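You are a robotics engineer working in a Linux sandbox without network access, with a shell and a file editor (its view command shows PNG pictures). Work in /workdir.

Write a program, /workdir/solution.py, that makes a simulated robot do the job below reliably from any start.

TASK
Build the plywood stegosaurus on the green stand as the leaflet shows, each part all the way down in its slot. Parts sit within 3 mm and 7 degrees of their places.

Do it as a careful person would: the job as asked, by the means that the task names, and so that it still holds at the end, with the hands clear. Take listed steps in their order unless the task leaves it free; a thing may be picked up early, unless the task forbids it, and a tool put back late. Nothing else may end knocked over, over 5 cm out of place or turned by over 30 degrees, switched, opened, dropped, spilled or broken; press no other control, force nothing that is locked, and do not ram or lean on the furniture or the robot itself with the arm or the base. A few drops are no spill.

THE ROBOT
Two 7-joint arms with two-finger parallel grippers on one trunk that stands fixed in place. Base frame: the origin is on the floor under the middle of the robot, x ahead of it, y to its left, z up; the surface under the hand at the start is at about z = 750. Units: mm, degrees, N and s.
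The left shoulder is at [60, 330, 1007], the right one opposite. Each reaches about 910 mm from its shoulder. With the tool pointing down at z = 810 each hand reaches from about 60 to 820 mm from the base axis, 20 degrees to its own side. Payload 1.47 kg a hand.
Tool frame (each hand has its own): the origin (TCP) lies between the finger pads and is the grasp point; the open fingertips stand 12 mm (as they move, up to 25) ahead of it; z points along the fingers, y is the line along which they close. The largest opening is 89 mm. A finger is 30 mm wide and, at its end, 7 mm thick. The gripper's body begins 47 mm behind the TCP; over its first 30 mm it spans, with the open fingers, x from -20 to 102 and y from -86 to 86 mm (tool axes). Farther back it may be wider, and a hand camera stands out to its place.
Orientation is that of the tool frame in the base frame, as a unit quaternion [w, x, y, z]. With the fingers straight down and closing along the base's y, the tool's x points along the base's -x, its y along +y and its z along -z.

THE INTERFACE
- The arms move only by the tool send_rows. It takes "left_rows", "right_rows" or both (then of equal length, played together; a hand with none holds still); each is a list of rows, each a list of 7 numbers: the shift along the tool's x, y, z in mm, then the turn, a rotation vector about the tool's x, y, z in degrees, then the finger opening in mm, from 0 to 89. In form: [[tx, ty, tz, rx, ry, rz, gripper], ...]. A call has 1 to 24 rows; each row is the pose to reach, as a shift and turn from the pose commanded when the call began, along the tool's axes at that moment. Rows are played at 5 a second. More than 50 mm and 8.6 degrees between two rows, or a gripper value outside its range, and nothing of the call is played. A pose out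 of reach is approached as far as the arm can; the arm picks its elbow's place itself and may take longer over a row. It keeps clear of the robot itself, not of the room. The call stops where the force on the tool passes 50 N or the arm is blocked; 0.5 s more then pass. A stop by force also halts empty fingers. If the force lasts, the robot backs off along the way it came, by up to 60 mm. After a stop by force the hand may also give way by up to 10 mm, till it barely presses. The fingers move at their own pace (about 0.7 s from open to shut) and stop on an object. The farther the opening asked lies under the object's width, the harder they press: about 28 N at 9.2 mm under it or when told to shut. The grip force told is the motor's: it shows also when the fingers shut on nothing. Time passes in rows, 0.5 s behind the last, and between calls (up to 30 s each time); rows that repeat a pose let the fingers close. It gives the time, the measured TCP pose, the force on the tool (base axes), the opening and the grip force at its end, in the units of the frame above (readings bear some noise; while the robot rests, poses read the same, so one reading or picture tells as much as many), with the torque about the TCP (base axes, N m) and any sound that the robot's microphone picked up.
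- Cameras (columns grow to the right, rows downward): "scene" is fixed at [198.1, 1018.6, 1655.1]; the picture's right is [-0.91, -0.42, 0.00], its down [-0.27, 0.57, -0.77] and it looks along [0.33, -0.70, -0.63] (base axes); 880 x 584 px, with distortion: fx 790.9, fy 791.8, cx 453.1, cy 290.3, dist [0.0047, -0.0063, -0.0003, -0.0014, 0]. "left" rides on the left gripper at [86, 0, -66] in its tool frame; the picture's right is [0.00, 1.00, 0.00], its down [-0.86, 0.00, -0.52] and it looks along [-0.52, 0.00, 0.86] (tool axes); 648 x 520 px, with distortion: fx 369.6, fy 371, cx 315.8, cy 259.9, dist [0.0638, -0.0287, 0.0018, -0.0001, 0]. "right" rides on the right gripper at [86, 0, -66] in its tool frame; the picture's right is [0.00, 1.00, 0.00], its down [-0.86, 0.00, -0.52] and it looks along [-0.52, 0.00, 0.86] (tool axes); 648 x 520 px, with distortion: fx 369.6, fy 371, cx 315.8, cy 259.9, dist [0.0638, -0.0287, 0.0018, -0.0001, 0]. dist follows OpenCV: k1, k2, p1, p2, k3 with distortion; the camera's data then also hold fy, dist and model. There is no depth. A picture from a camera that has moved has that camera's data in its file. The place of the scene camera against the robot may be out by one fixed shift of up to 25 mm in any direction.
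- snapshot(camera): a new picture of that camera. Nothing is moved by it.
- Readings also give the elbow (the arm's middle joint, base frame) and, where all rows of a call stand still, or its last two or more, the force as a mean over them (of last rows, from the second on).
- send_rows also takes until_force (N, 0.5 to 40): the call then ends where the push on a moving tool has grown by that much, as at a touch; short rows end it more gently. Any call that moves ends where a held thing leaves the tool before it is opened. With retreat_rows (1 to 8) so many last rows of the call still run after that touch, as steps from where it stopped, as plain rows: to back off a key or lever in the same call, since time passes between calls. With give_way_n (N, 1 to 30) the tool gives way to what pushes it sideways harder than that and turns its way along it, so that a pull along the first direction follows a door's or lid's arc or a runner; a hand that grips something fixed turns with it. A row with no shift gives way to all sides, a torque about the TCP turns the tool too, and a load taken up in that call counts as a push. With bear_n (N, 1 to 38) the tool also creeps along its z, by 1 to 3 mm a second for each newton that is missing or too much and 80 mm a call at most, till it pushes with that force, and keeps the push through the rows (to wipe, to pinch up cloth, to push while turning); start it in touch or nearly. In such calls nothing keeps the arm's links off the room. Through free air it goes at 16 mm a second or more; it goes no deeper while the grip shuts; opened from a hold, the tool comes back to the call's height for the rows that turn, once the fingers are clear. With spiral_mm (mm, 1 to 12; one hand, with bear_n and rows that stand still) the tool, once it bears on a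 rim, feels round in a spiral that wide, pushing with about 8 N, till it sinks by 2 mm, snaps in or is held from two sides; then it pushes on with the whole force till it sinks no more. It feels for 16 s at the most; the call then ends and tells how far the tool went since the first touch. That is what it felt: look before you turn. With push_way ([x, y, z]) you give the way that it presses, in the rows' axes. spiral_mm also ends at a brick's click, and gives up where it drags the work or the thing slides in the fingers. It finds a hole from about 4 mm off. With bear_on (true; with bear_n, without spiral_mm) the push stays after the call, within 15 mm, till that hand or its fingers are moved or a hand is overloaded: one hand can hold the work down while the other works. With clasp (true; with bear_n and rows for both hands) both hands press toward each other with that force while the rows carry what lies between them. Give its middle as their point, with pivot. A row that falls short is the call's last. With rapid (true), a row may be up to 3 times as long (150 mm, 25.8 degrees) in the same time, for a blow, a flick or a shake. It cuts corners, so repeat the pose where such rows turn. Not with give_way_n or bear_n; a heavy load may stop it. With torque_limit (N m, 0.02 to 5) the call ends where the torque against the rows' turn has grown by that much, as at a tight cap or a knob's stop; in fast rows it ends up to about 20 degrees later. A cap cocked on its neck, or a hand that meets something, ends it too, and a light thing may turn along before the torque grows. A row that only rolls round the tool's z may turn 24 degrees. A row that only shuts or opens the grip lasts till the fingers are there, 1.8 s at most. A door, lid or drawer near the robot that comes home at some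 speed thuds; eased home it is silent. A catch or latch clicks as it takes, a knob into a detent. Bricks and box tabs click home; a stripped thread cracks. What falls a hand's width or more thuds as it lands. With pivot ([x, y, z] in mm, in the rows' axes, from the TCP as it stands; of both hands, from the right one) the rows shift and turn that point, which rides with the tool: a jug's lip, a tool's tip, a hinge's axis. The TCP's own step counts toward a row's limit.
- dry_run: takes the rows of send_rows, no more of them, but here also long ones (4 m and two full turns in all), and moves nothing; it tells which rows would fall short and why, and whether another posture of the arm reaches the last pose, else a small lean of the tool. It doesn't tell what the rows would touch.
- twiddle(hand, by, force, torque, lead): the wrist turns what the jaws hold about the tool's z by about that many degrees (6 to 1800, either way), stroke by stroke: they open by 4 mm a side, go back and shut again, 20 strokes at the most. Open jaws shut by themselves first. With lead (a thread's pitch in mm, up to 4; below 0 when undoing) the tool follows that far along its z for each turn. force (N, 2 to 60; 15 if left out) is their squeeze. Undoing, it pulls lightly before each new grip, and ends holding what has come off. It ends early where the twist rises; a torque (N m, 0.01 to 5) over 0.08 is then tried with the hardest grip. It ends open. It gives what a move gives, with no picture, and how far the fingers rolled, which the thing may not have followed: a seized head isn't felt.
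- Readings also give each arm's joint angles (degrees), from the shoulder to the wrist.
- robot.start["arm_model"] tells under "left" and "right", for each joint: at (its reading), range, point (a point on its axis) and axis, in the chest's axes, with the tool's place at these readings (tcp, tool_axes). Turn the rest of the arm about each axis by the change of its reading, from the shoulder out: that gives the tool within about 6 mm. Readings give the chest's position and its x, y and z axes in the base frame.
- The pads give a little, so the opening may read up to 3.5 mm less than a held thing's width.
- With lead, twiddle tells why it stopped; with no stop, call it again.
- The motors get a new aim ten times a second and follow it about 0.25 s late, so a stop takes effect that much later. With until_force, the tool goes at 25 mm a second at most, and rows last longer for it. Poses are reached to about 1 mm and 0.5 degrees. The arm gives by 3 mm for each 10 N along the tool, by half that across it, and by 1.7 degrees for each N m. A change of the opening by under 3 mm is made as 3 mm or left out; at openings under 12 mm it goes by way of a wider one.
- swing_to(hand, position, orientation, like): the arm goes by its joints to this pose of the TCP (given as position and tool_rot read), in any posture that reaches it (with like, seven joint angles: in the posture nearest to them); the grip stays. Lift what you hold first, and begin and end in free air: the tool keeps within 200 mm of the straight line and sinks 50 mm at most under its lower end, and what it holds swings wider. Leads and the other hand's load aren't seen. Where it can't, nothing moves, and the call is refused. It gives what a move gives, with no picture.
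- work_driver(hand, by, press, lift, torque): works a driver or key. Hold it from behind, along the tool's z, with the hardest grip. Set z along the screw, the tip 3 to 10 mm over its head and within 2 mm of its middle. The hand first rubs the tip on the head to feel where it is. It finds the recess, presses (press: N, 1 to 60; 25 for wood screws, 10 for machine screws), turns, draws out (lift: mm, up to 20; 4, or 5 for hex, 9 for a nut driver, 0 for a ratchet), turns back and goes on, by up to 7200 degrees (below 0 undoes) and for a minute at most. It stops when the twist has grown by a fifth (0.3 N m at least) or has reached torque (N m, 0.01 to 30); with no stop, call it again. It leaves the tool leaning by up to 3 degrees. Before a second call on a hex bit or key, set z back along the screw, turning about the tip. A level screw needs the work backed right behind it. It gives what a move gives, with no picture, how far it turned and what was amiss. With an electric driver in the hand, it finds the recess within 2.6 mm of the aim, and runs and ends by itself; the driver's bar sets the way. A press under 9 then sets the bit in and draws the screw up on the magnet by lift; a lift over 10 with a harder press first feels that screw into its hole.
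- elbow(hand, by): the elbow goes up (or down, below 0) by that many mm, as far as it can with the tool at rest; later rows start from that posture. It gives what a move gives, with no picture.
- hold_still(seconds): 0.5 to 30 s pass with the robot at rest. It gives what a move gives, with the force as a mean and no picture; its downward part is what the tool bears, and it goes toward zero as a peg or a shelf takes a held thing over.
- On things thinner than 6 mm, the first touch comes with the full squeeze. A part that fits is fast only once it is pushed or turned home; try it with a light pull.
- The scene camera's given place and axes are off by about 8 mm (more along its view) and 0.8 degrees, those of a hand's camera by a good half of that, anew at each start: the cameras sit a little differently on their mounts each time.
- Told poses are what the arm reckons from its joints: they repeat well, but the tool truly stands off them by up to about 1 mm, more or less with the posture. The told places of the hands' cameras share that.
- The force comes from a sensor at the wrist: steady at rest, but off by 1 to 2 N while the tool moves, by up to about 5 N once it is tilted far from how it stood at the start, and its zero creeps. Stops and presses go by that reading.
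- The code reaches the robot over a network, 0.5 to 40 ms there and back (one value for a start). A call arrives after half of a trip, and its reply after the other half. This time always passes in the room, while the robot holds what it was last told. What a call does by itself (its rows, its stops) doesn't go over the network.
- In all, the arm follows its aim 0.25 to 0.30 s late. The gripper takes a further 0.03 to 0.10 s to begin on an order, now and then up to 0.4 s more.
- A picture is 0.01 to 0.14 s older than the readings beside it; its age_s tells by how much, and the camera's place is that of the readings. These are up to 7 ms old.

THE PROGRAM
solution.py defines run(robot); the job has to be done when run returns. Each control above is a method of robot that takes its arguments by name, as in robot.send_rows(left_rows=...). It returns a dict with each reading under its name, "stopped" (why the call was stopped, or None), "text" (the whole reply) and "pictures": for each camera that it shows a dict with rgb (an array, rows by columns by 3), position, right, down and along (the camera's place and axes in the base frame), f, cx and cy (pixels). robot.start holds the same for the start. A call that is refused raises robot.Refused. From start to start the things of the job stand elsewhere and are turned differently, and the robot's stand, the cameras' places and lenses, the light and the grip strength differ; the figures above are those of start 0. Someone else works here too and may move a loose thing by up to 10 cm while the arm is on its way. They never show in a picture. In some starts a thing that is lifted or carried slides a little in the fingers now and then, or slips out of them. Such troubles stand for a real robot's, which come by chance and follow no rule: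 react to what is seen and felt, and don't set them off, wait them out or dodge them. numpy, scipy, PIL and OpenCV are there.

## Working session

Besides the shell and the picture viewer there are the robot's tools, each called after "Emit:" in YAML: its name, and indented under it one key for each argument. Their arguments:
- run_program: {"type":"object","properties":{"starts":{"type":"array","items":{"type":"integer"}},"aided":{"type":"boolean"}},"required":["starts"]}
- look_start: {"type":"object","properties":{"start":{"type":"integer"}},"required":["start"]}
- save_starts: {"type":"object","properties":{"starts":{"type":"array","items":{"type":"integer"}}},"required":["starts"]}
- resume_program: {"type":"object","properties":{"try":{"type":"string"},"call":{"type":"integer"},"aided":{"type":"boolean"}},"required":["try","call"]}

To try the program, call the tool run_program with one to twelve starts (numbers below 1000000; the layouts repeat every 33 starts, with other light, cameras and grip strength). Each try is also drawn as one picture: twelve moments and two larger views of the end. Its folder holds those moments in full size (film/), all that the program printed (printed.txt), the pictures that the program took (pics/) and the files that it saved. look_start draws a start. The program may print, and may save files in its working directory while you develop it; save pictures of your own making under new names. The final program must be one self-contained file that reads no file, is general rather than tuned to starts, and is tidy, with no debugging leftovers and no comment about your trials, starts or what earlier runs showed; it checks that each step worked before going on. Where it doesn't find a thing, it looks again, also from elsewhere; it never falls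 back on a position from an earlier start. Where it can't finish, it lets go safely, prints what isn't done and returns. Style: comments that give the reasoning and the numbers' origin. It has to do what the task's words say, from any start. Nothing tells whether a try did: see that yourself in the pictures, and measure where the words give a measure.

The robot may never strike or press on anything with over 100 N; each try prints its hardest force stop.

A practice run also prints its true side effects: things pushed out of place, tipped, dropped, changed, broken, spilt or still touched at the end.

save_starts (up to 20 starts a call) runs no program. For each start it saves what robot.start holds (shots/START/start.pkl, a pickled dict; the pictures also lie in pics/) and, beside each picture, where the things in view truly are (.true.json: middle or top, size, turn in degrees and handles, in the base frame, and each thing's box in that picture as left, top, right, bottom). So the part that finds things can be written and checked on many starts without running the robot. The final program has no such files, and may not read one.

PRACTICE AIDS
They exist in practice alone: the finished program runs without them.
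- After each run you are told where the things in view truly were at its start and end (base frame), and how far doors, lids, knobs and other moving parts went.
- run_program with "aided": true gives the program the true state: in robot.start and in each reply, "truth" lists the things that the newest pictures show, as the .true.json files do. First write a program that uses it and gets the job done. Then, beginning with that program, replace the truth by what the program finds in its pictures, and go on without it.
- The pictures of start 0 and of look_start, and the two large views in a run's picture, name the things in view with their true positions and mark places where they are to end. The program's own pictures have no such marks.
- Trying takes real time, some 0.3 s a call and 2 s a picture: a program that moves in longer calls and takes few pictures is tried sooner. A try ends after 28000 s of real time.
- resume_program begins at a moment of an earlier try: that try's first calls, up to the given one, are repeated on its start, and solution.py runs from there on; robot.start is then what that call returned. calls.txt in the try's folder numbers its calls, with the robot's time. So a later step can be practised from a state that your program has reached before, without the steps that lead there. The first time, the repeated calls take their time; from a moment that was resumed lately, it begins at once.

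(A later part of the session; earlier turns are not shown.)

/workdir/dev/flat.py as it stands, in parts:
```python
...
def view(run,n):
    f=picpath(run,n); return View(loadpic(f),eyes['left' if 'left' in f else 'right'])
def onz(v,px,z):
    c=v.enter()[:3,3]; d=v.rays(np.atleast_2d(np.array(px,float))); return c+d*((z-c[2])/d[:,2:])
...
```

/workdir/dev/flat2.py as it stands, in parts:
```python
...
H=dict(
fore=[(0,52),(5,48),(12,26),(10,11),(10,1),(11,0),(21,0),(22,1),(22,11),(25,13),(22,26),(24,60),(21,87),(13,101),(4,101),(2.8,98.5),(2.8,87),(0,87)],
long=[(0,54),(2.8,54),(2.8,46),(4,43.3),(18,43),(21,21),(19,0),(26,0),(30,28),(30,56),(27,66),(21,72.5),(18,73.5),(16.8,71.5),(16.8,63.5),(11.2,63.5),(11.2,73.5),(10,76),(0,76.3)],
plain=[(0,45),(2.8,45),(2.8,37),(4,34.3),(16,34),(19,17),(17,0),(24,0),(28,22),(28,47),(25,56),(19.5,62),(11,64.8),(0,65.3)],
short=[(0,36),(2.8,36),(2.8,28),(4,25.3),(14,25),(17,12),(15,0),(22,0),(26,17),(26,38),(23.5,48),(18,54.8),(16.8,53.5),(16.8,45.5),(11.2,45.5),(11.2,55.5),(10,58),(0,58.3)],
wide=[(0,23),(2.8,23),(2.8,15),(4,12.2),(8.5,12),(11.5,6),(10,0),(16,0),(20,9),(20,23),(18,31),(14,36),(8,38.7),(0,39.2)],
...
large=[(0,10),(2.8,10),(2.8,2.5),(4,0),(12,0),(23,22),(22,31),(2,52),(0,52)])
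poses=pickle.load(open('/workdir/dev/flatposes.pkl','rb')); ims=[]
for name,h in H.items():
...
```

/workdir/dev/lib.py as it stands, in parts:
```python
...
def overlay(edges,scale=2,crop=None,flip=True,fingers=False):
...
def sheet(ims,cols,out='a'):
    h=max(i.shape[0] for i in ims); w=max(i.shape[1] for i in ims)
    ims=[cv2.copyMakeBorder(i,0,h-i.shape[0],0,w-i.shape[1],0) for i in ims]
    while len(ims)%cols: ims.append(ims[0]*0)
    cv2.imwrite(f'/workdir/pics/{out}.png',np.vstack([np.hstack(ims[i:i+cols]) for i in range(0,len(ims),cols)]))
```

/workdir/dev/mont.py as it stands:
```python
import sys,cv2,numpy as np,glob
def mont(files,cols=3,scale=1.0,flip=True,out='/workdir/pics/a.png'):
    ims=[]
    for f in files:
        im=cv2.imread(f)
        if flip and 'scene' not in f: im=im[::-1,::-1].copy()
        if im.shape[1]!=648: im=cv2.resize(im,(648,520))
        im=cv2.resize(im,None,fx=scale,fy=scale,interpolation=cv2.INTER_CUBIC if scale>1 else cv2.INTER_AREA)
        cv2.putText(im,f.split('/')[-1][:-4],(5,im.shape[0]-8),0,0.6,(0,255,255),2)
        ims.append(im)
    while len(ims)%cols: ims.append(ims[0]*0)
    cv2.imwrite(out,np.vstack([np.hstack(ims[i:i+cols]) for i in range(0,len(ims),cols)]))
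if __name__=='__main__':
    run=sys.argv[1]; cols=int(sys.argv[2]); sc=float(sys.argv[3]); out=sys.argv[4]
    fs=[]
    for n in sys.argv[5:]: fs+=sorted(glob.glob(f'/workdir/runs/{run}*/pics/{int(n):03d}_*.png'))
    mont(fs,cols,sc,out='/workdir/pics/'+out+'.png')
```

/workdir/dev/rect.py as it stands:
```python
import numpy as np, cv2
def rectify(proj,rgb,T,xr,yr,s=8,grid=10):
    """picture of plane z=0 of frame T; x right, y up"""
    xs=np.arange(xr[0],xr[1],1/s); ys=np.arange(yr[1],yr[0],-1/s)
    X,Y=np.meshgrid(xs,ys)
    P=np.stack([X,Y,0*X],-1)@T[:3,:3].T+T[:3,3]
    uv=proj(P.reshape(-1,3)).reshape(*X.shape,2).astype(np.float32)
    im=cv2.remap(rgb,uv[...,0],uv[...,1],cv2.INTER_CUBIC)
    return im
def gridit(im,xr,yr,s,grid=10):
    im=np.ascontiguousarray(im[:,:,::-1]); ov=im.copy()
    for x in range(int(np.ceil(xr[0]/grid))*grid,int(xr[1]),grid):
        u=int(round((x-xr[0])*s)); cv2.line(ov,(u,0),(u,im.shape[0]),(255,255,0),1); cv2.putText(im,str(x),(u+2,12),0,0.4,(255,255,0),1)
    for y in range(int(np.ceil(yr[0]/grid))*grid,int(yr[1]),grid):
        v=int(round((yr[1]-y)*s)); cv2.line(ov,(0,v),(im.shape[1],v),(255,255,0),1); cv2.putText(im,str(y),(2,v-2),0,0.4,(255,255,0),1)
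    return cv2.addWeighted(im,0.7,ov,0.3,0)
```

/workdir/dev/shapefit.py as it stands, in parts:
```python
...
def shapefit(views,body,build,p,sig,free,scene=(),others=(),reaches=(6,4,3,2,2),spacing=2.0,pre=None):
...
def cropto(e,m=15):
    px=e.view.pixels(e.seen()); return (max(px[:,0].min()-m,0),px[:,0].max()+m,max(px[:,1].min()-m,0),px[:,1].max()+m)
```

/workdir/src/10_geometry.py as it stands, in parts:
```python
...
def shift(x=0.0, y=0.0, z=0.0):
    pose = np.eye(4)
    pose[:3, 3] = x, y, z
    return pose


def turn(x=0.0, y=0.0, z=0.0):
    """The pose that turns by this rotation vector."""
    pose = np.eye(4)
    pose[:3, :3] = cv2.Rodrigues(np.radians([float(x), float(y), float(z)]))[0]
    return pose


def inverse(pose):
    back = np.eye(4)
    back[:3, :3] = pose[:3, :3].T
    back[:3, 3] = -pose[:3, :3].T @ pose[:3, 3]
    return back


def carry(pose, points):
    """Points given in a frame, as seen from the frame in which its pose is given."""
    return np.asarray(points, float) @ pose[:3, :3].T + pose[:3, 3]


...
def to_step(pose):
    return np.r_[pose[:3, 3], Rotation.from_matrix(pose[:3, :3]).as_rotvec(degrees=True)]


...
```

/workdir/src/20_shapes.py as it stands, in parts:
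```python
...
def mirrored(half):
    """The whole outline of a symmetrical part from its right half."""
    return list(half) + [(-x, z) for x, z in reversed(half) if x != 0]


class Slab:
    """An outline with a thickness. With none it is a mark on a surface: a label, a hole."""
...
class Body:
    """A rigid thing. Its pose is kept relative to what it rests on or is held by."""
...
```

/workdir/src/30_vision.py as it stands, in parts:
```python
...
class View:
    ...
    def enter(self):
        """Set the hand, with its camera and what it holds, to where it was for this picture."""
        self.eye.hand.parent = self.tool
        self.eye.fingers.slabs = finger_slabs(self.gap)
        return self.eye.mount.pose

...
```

View /workdir/pics/a.png

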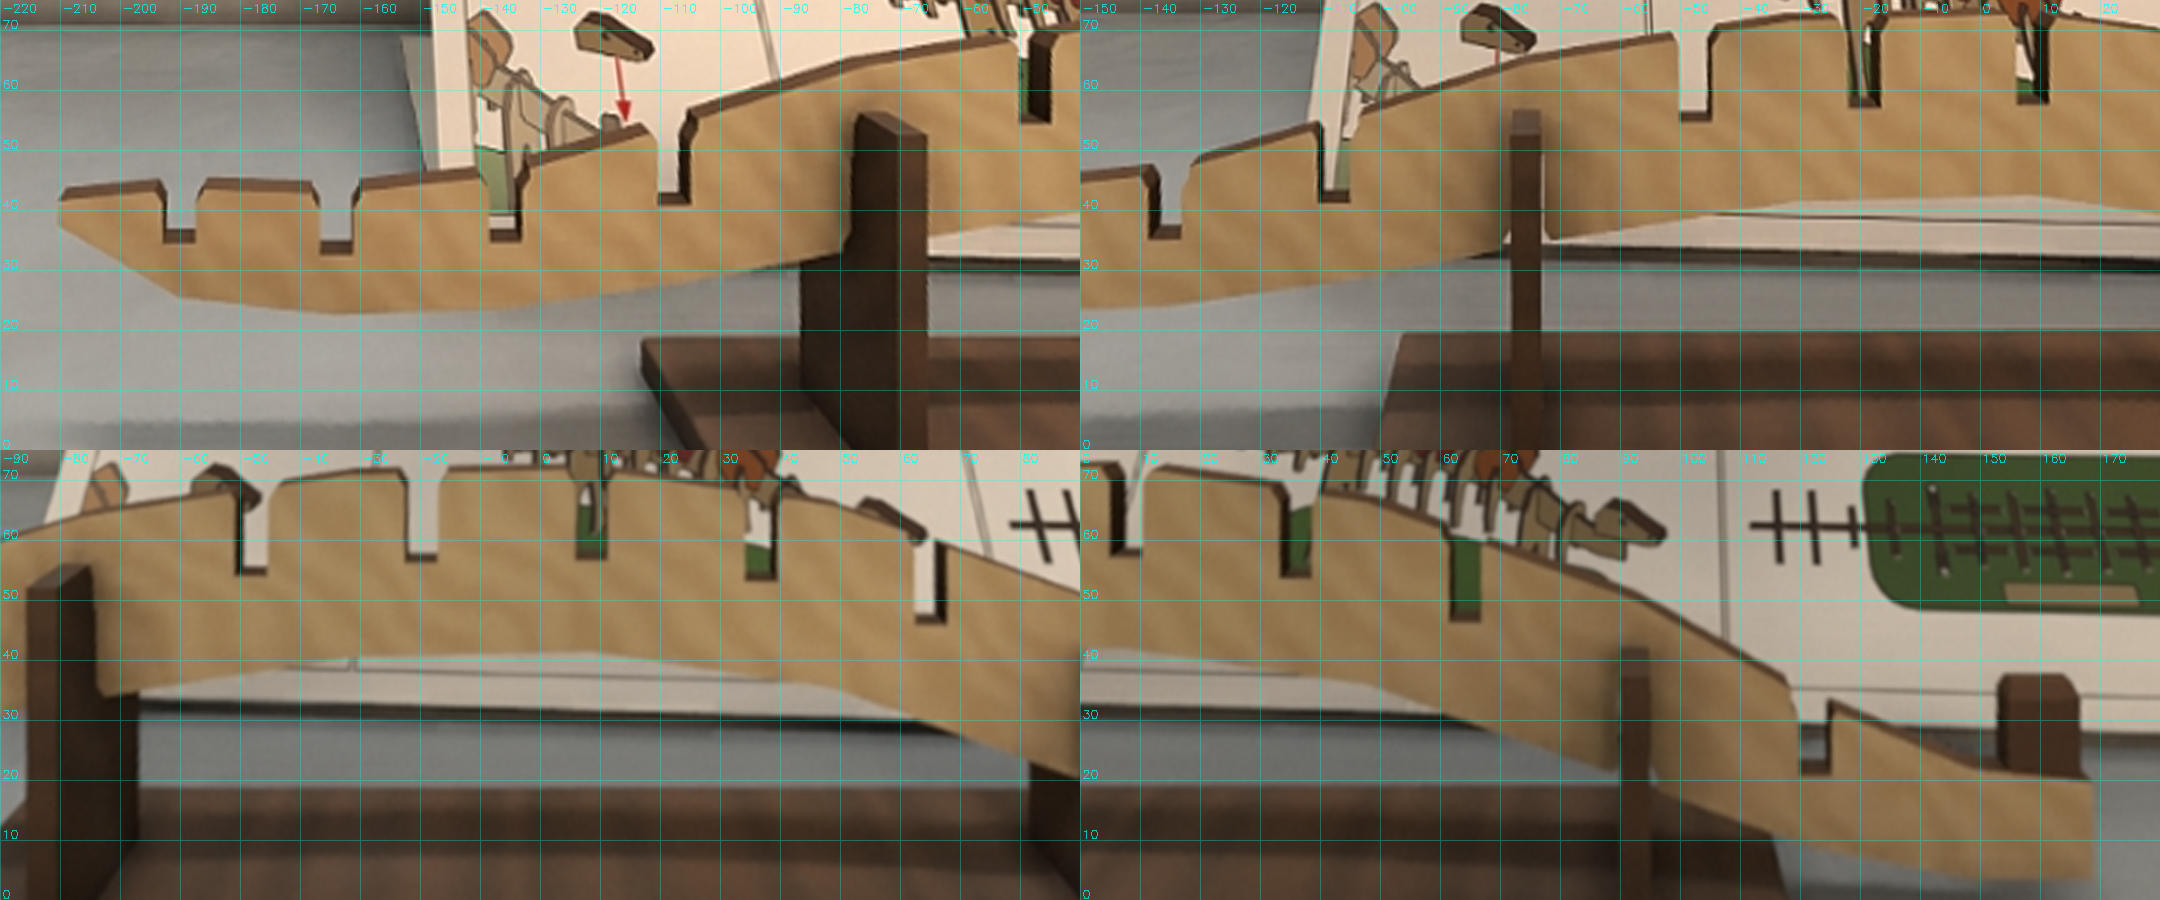

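```bash
cd /workdir/dev && cat > bb2.py <<'EOF'
__name__='x'
exec(open('/workdir/dev/flat.py').read()); exec(open('/workdir/dev/shapefit.py').read())
TX=[-218.5,-198,-172,-146,-116,-84,-39,0,40,84,114,140,160]
top=[41.5,43.5,43,45.5,53.5,63.5,71,71,66.5,50,33.5,21.5,20]
bot=[37.5,25.5,22.7,23.5,27.8,34,41.5,42,35.7,20,10,3.5,3.8]
NX=[-198,-172,-144,-116,-56,-28,0,28,56,114]
fl=[34.7,32.7,34.7,41,54.5,57,57,53.5,46.5,21]
def notched(xs,zs,notches,sign):
    pts=[(x,z) for x0,x,z in zip(TX,xs,zs) if all(abs(x0-round(n))>4.5 for n,_ in notches)]
    for n,floor in notches:
        e=lambda d:np.interp(n+d,xs,zs)
        pts+=[(n-4.25,e(-4.25)),(n-2.7501,e(-2.75)-sign*2.6),(n-2.75,floor),(n+2.75,floor),(n+2.7501,e(2.75)-sign*2.6),(n+4.25,e(4.25))]
    return sorted(pts)
def build(p):
    xs,t,b,nx,f,peg,h=np.split(p,[13,26,39,49,59,62])
    out=notched(xs,b,[(-84,49),(84,35)],-1)+notched(xs,t,list(zip(nx,f)),1)[::-1]
    x0,x1,zt=peg
    s=[Slab(out,-2.5,2.5,UPRIGHT,'wood','edge'),Slab([(x0,21),(x1,20),(x1,zt-3),(x1-2,zt),(x0+1.5,zt),(x0,zt-3)],-2.5,2.5,UPRIGHT,'edge')]
    return s
p=np.r_[TX,top,bot,NX,fl,144.5,158,36.5]
sig=np.r_[[1.]*13,[1.]*26,[.7]*6,0,[.7]*3,[1.]*10,1,1,1]
bb=Body('bb',build(p),local=shift(750,51.7,758)@turn(z=-90))
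def holder(p):
    x0,x1,y0,y1,w,h1,h2,zb,t=p
    return [box(x0,x1,y0,y1,-8,zb,'rack'),box(-84-t,-84+t,-w,w,zb,h1,'rack'),box(84-t,84+t,-w,w,zb,h2,'rack')]
q=[-108,108,-30,30,20,56,42,0,2.5]
ho=Body('holder',holder(q),parent=bb)
vs=[view(5,n) for n in (14,16,19,22,52,54)]
free={bb:[2,2,0,0,0,1]}
for v in vs: free[v.tool]=[.7,.7,.7,.1,.1,.1]
Fit(vs,[bb],[ho],free,(8,4,3))
q,sd,E=shapefit(vs,ho,holder,q,[5,5,5,5,5,5,5,.3,.3],{},scene=[bb],reaches=(12,8,6,4,2)); print(q,sd)
p,sd,E=shapefit(vs,bb,build,p,sig,free,scene=[],others=[ho],reaches=(4,3,2,2))
q,sd,E=shapefit(vs,ho,holder,q,[5,5,5,5,5,5,5,.3,.3],{},others=[bb],reaches=(4,2)); print(q,sd)
for a in np.split(p,[13,26,39,49,59,62]): print(np.round(a,1).tolist())
print(to_step(bb.pose))
sheet([overlay(E[i],1.7,cropto(E[i])) for i in (1,2,4,5)],2)
EOF
python3 bb2.py
```

```text
[-109.77  109.96  -29.49   30.61   14.03   56.88   43.12   -0.73    2.36] [0.05 0.07 0.02 0.09 0.1  0.14 0.13 0.04 0.05]
[-109.88  109.97  -29.48   30.7    14.01   56.96   43.01   -0.82    2.36] [0.06 0.06 0.02 0.08 0.1  0.13 0.13 0.04 0.05]
[-218.2, -198.1, -172.3, -145.2, -116.2, -84.1, -39.4, 0.3, 40.1, 84.3, 113.9, 140.0, 160.0]
[41.9, 43.9, 43.0, 45.7, 53.9, 64.0, 71.1, 72.0, 66.0, 49.9, 33.1, 21.9, 19.9]
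[37.8, 25.8, 22.9, 23.7, 27.9, 33.9, 41.0, 41.9, 35.9, 19.9, 9.0, 3.9, 3.9]
[-198.0, -172.0, -144.0, -116.0, -56.0, -28.0, 0.0, 28.0, 56.0, 114.0]
[34.8, 32.9, 34.9, 40.9, 54.3, 56.5, 56.9, 53.5, 46.3, 21.0]
[145.9, 158.1, 35.7]
[]
[748.99  51.68 758.    -0.     0.   -89.87]
```

View /workdir/pics/a.png

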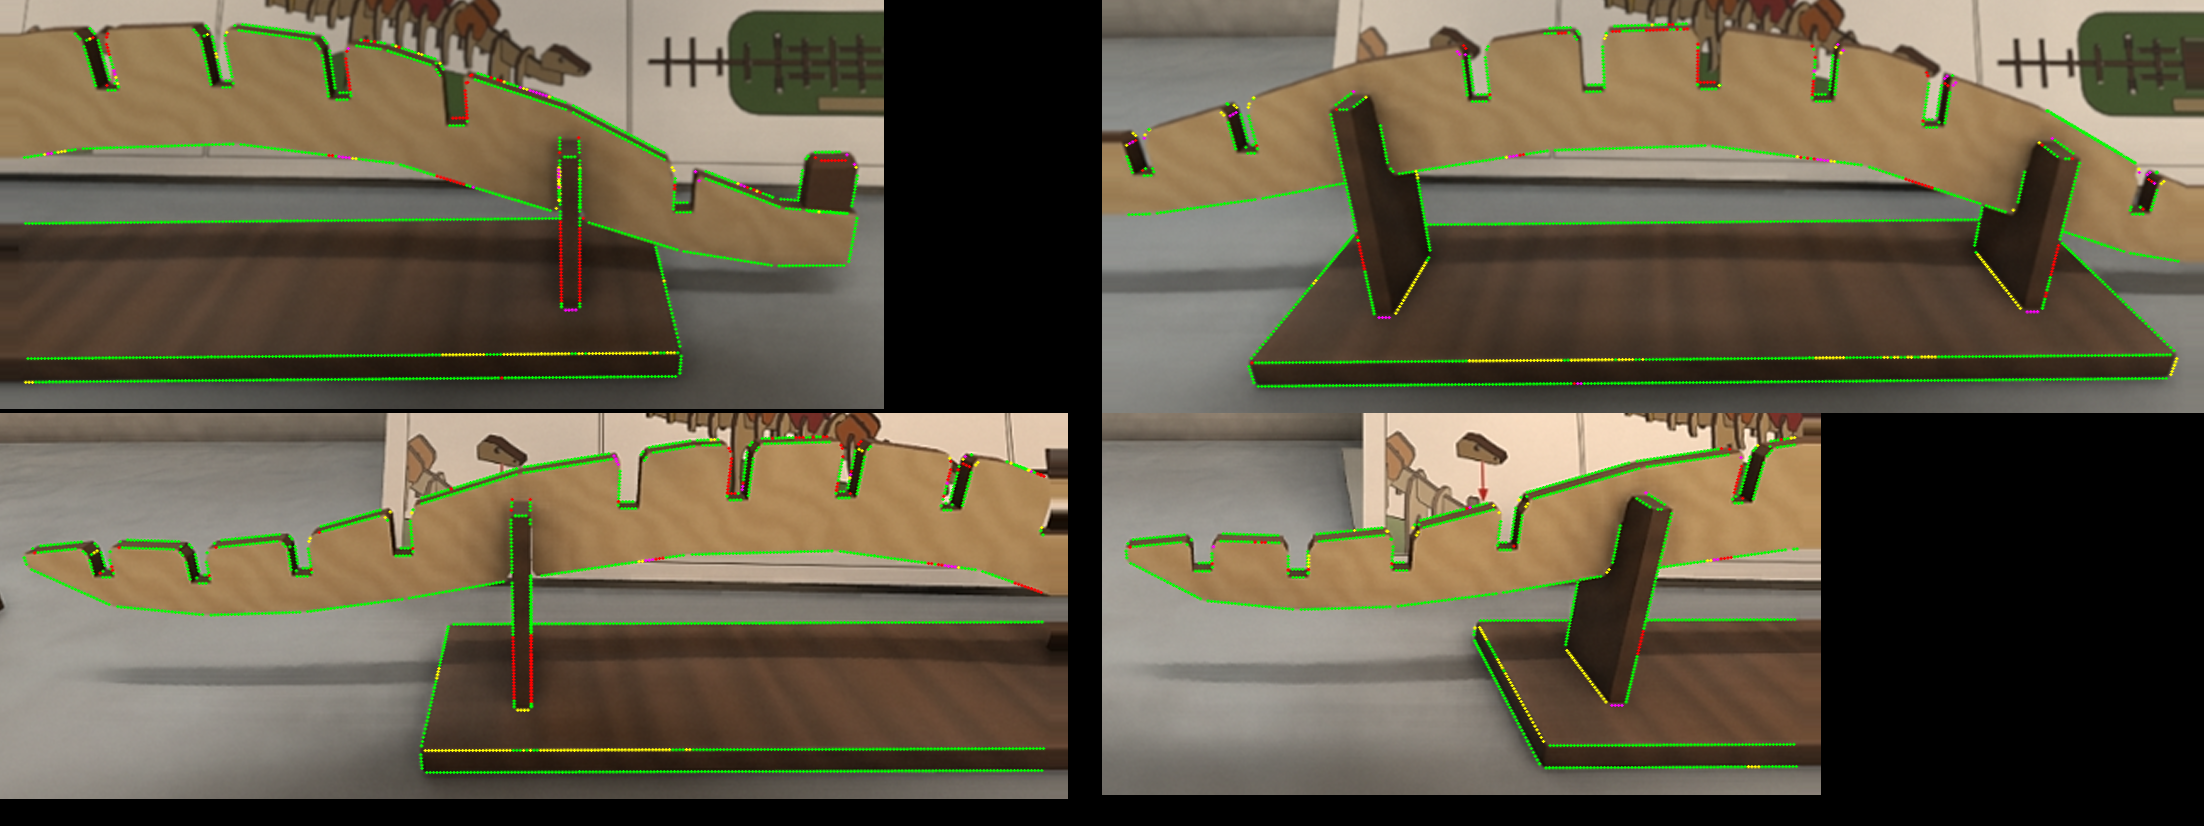

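View /workdir/pics/b.png

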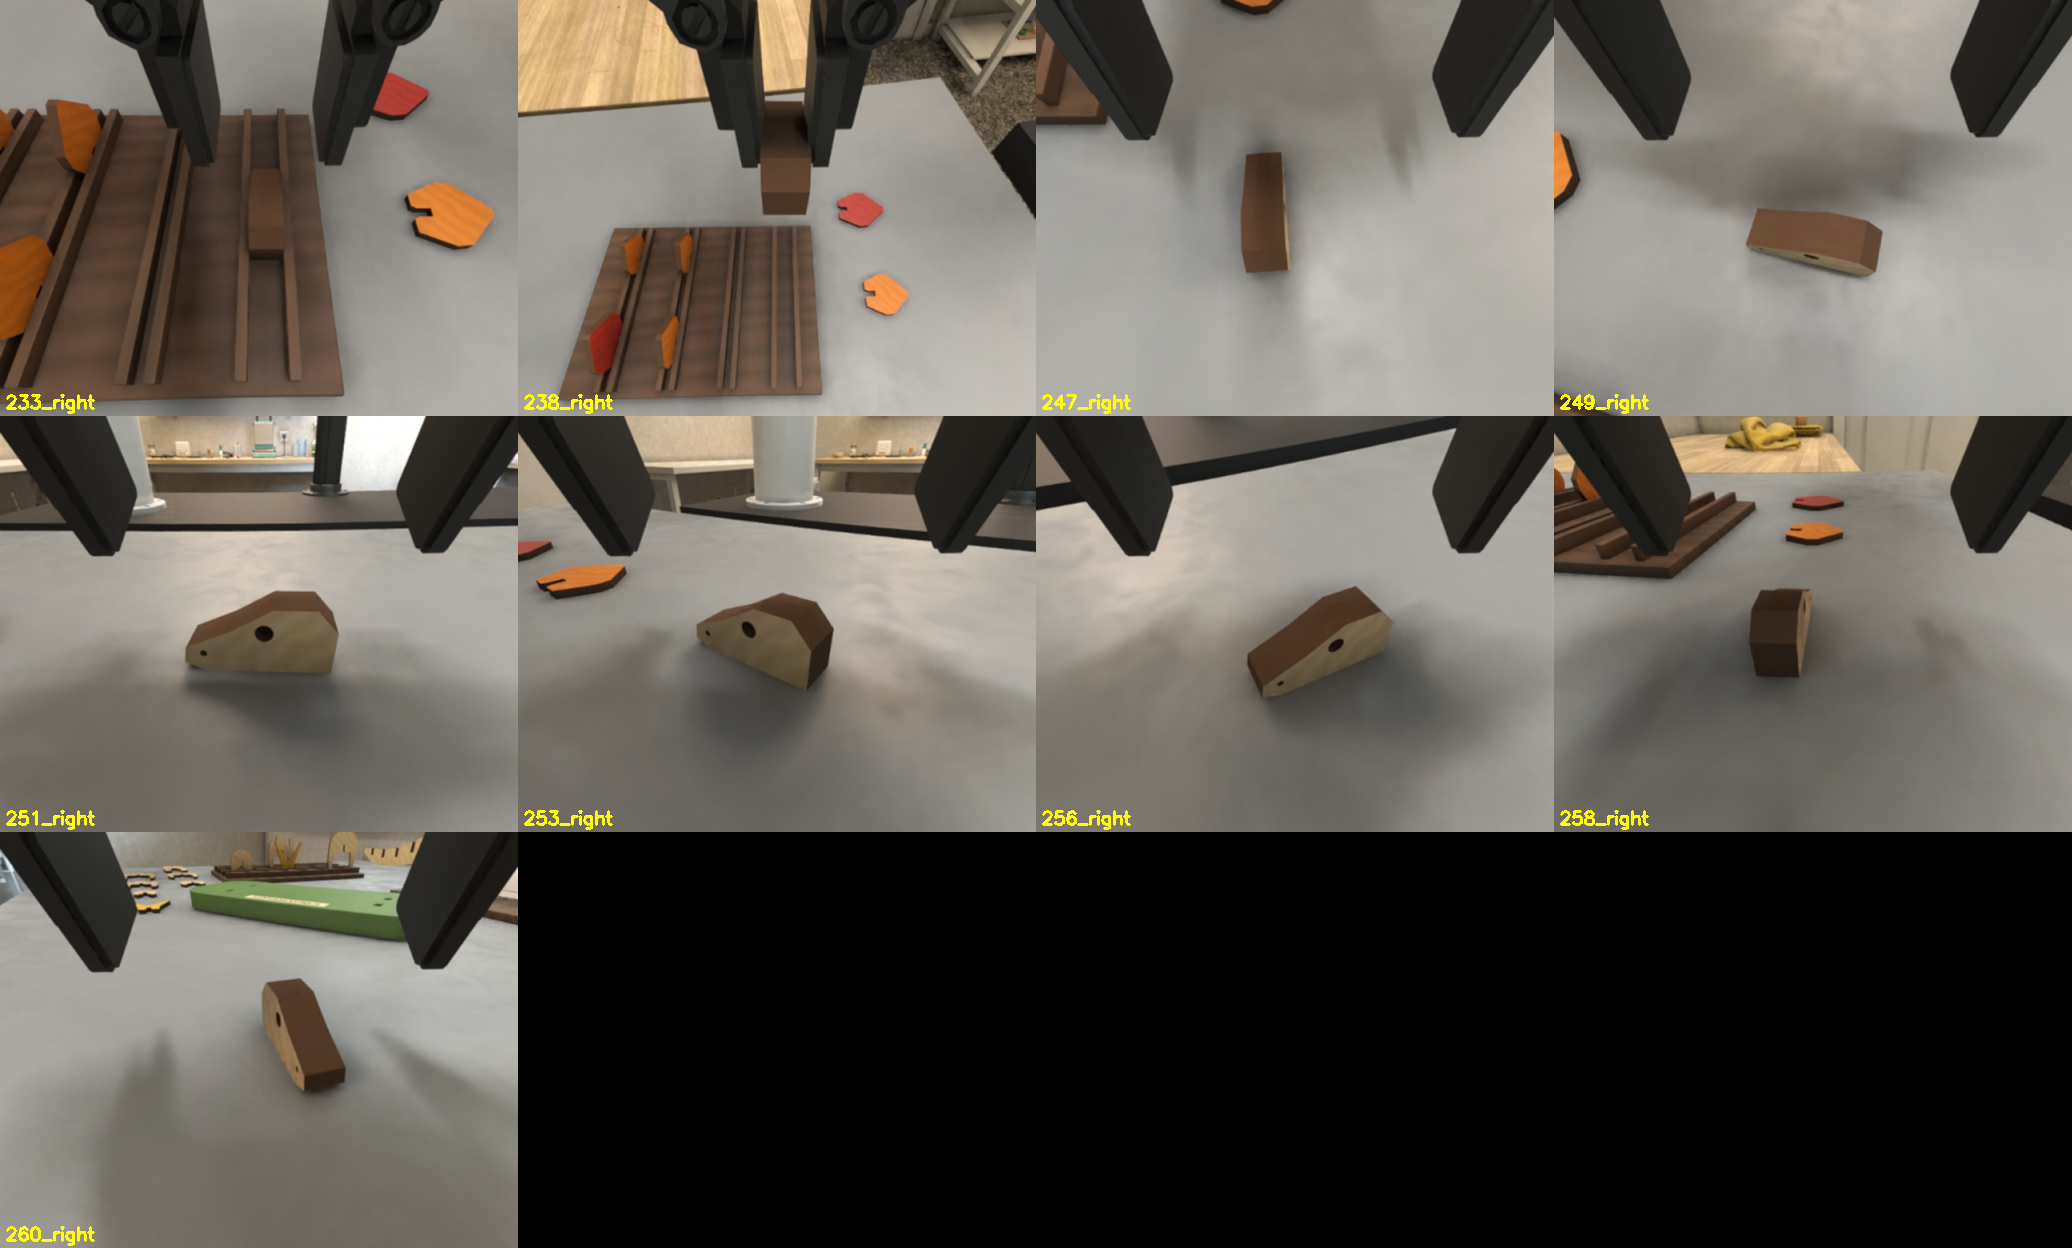

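```bash
cd /workdir/dev && cat > sk.py <<'EOF'
__name__='x'
exec(open('/workdir/dev/flat.py').read()); exec(open('/workdir/dev/shapefit.py').read())
v=view(9,251)
f=lambda x,y:(647-(x-0)/0.8,519-(y-416)/0.8)
a=onz(v,[f(331,673),f(225,671)],750); print(a, np.degrees(np.arctan2(*(a[1]-a[0])[1::-1])))
T=shift(*a[0])@turn(z=np.degrees(np.arctan2(*(a[1]-a[0])[1::-1])))@turn(x=90)
ims=[gridit(rectify(v.project,v.rgb,T,(-10,60),(-5,35),12),(-10,60),(-5,35),12,5)]
print(to_step(T@turn(x=-90)))
# hind leg: from rack views
T=shift(769,478,758)@turn(z=-3)@turn(x=90)
for n in (67,69,72,74,79,81,84,86,88):
    v=view(5,n); c=carry(inverse(T),v.enter()[:3,3]); print(n,c)
    if abs(c[2])>90: ims.append(gridit(rectify(v.project,v.rgb,T@shift(0,0,2.5*np.sign(c[2])),(-40,40),(-5,120),5),(-40,40),(-5,120),5))
sheet(ims[:1],1,'b'); sheet(ims[1:],5)
EOF
python3 sk.py; cd ..; python3 dev/mont.py 005 4 0.75 c 58 60 62 65 67 69 72 74 79 81 84 86
```

```text
[[ 452.97  -95.48  750.  ]
 [ 451.23 -132.88  750.  ]] -92.67047126121788
[452.97 -95.48 750.    -0.    -0.   -92.67]
67 [ -3.03 119.27 232.46]
69 [ -4.42 190.68 178.09]
72 [-93.75 192.28 181.56]
74 [-186.86  194.08  185.74]
79 [-183.06  128.06 -124.48]
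81 [ -90.99  129.28 -129.4 ]
84 [ -54.35  135.58 -131.52]
86 [ -43.92  152.33 -119.79]
88 [-87.5  194.19 -68.71]
```

View /workdir/pics/b.png

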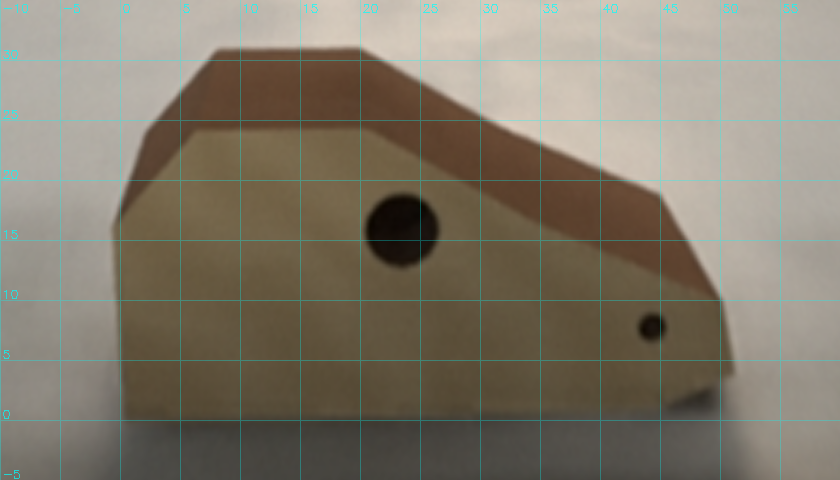

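View /workdir/pics/c.png

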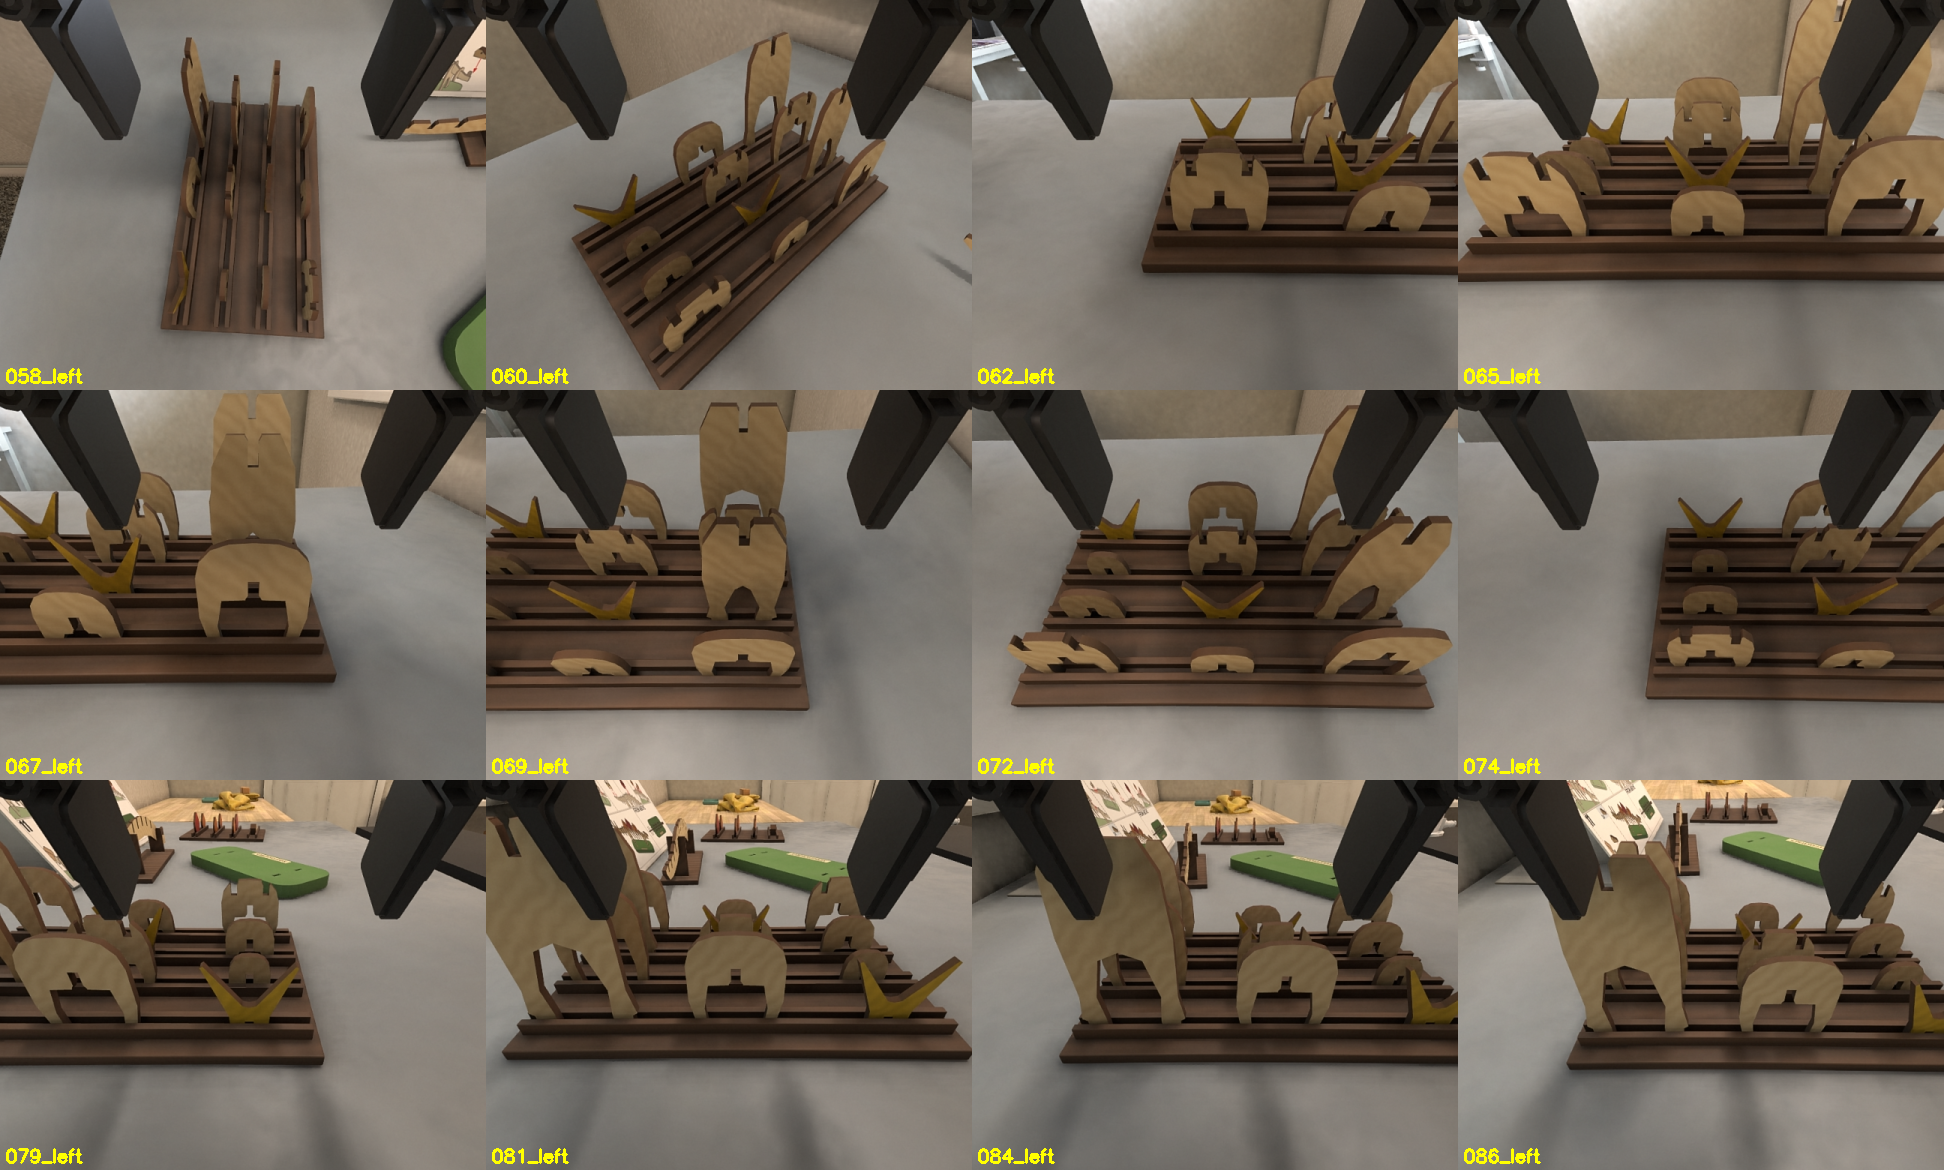

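```bash
cd /workdir/dev && cat > rk.py <<'EOF'
__name__='x'
exec(open('/workdir/dev/flat.py').read()); exec(open('/workdir/dev/shapefit.py').read())
src=open('/workdir/dev/flat2.py').read(); exec(src[src.index('H=dict('):src.index('poses=pickle')])
H['hind']=[(0,60),(12,55),(19,30),(17,11),(17,1),(18,0),(28,0),(29,1),(29,11),(32,13),(29,30),(31,68),(28,101),(20,115),(4.2,115),(2.8,112.4),(2.8,101),(0,101)]
col=lambda n:dict(spike='yellow',small='orange',large='red').get(n,'wood')
part=lambda n,**k:Body(n,[Slab(mirrored(H[n]),-2.5,2.5,UPRIGHT,col(n),'edge')],**k)
def rack(p):
    L,W,zb,l,gi,go,h=p
    s=[box(-L,L,-W,W,-8,zb,'rack')]
    for y in (-60,-20,20,60): s+=[box(-l,l,y+gi,y+go,zb,h,'rack'),box(-l,l,y-go,y-gi,zb,h,'rack')]
    return s
q=[128,76,0,124,3,8,10]
rk=Body('rack',rack(q),local=shift(673.5,423,758)@turn(z=-3))
names=[['short','wide','plain'],['wide','spike','fore'],['narrow','short','long'],['spike','plain','hind']]
parts=[part(n,parent=rk,local=shift(92*(j-1),40*i-60)) for i,r in enumerate(names) for j,n in enumerate(r)]
vs=[view(5,n) for n in (58,60,62,65,67,69,72,74,79,81)]
free={rk:[2,2,0,0,0,1]}
Fit(vs,parts,[rk],free,(8,4,3))
for v in vs: free[v.tool]=[.7,.7,.7,.1,.1,.1]
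q,sd,E=shapefit(vs,rk,rack,q,[5,5,0.3,5,1,1,3],{},scene=parts,reaches=(12,8,6,4),spacing=6); print(q,sd)
for b in parts: free[b]=[1,.3,0,1.5,0,.3]
hind=parts[-1]; h=np.array(H['hind'],float)
build=lambda p:[Slab(mirrored([(0 if a[0]==0 else x,z) for a,(x,z) in zip(h,p.reshape(-1,2))]),-2.5,2.5,UPRIGHT,'wood','edge')]
sig=np.where(h==0,0,2.); sig[4:10]=0.1; sig[14:]=.2
p,sd,E=shapefit(vs,hind,build,h.ravel(),sig.ravel(),free,others=parts[:-1]+[rk],reaches=(8,5,3,2),spacing=4)
print([tuple(np.round(x,1).tolist()) for x in p.reshape(-1,2)])
q,sd,E=shapefit(vs,rk,rack,q,[5,5,0.3,5,1,1,3],free,others=parts,reaches=(3,2),spacing=4); print(q,sd)
print(to_step(rk.pose))
for b in parts: print(b.name,to_step(b.local))
sheet([overlay(E[i],1.7,cropto(E[i])) for i in (0,1,5,9)],2)
# skull
sp=np.array([(0,0),(30,0),(45,1),(51,4),(50,10),(35,16),(21,24),(6,24),(-1,16)],float)
def skull(p):
    w=p[18]; s=[Slab(p[:18].reshape(-1,2),-w,w,UPRIGHT,'wood','edge')]
    a=np.radians(np.arange(0,360,45))
    for k in(-1,1): s.append(Slab(np.c_[p[19]+p[21]*np.cos(a),p[20]+p[21]*np.sin(a)],k*(w+.1),k*(w+.1),UPRIGHT,'eye'))
    return s
p=np.r_[sp.ravel(),7.9,23.4,15.8,3.1]
sk=Body('skull',skull(p),local=shift(452.97,-95.48,750)@turn(z=-92.7)@shift(0,-7.9))
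vs=[view(9,n) for n in (247,249,251,253,256,258,260)]
free={sk:[2,2,0,0,0,2]}
for v in vs: free[v.tool]=[1,1,1,.1,.1,.1]
Fit(vs,[sk],[],free,(8,4,3))
sig=np.ones(22); sig[:2]=0;sig[3]=0.1
p,sd,E=shapefit(vs,sk,skull,p,sig,free,reaches=(4,3,2)); print(p,to_step(sk.pose))
sheet([overlay(e,2.5,cropto(e)) for e in E],4,'b')
EOF
python3 rk.py
```

```text
[135.06  79.75  -0.07 130.3    2.97   7.44   9.02] [0.05 0.02 0.04 0.1  0.03 0.03 0.03]
[(0.0, 60.7), (12.0, 55.7), (19.0, 30.4), (16.9, 11.0), (17.0, 1.0), (18.0, 0.0), (28.0, 0.0), (29.0, 1.0), (29.0, 11.0), (32.0, 13.0), (29.1, 30.8), (30.1, 68.7), (27.1, 101.2), (19.1, 115.2), (4.2, 115.1), (2.8, 112.4), (2.8, 101.0), (0.0, 101.0)]
[135.05  79.74  -0.1  130.29   2.99   7.57   8.89] [0.06 0.04 0.04 0.09 0.02 0.03 0.04]
[673.99 422.99 758.     0.    -0.    -3.33]
short [-92.22 -60.    -0.     0.09  -0.    -0.11]
wide [ -0.01 -60.08   0.    -0.08   0.     0.02]
plain [ 92.26 -59.96  -0.     0.12   0.     0.1 ]
wide [-92.17 -19.94  -0.     0.05  -0.    -0.01]
spike [  0.01 -20.06   0.    -0.1    0.     0.02]
fore [ 92.19 -20.     0.    -0.03  -0.    -0.11]
narrow [-92.19  20.14  -0.     0.16   0.     0.04]
short [ 0.08 20.14  0.    0.22 -0.   -0.09]
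long [92.3  20.08 -0.    0.06 -0.   -0.05]
spike [-92.12  60.24   0.     0.26   0.    -0.08]
plain [ 0.13 60.17 -0.    0.1  -0.   -0.13]
hind [92.27 60.15 -0.    0.03 -0.   -0.05]
[ 0.   -0.   29.99  0.05 44.7   0.16 51.64  2.94 50.6   9.09 34.72 15.97 20.31 24.16  6.03 24.17 -0.98 16.06  7.86 23.27 15.66  3.38] [444.58 -95.06 750.     0.     0.   -94.17]
```

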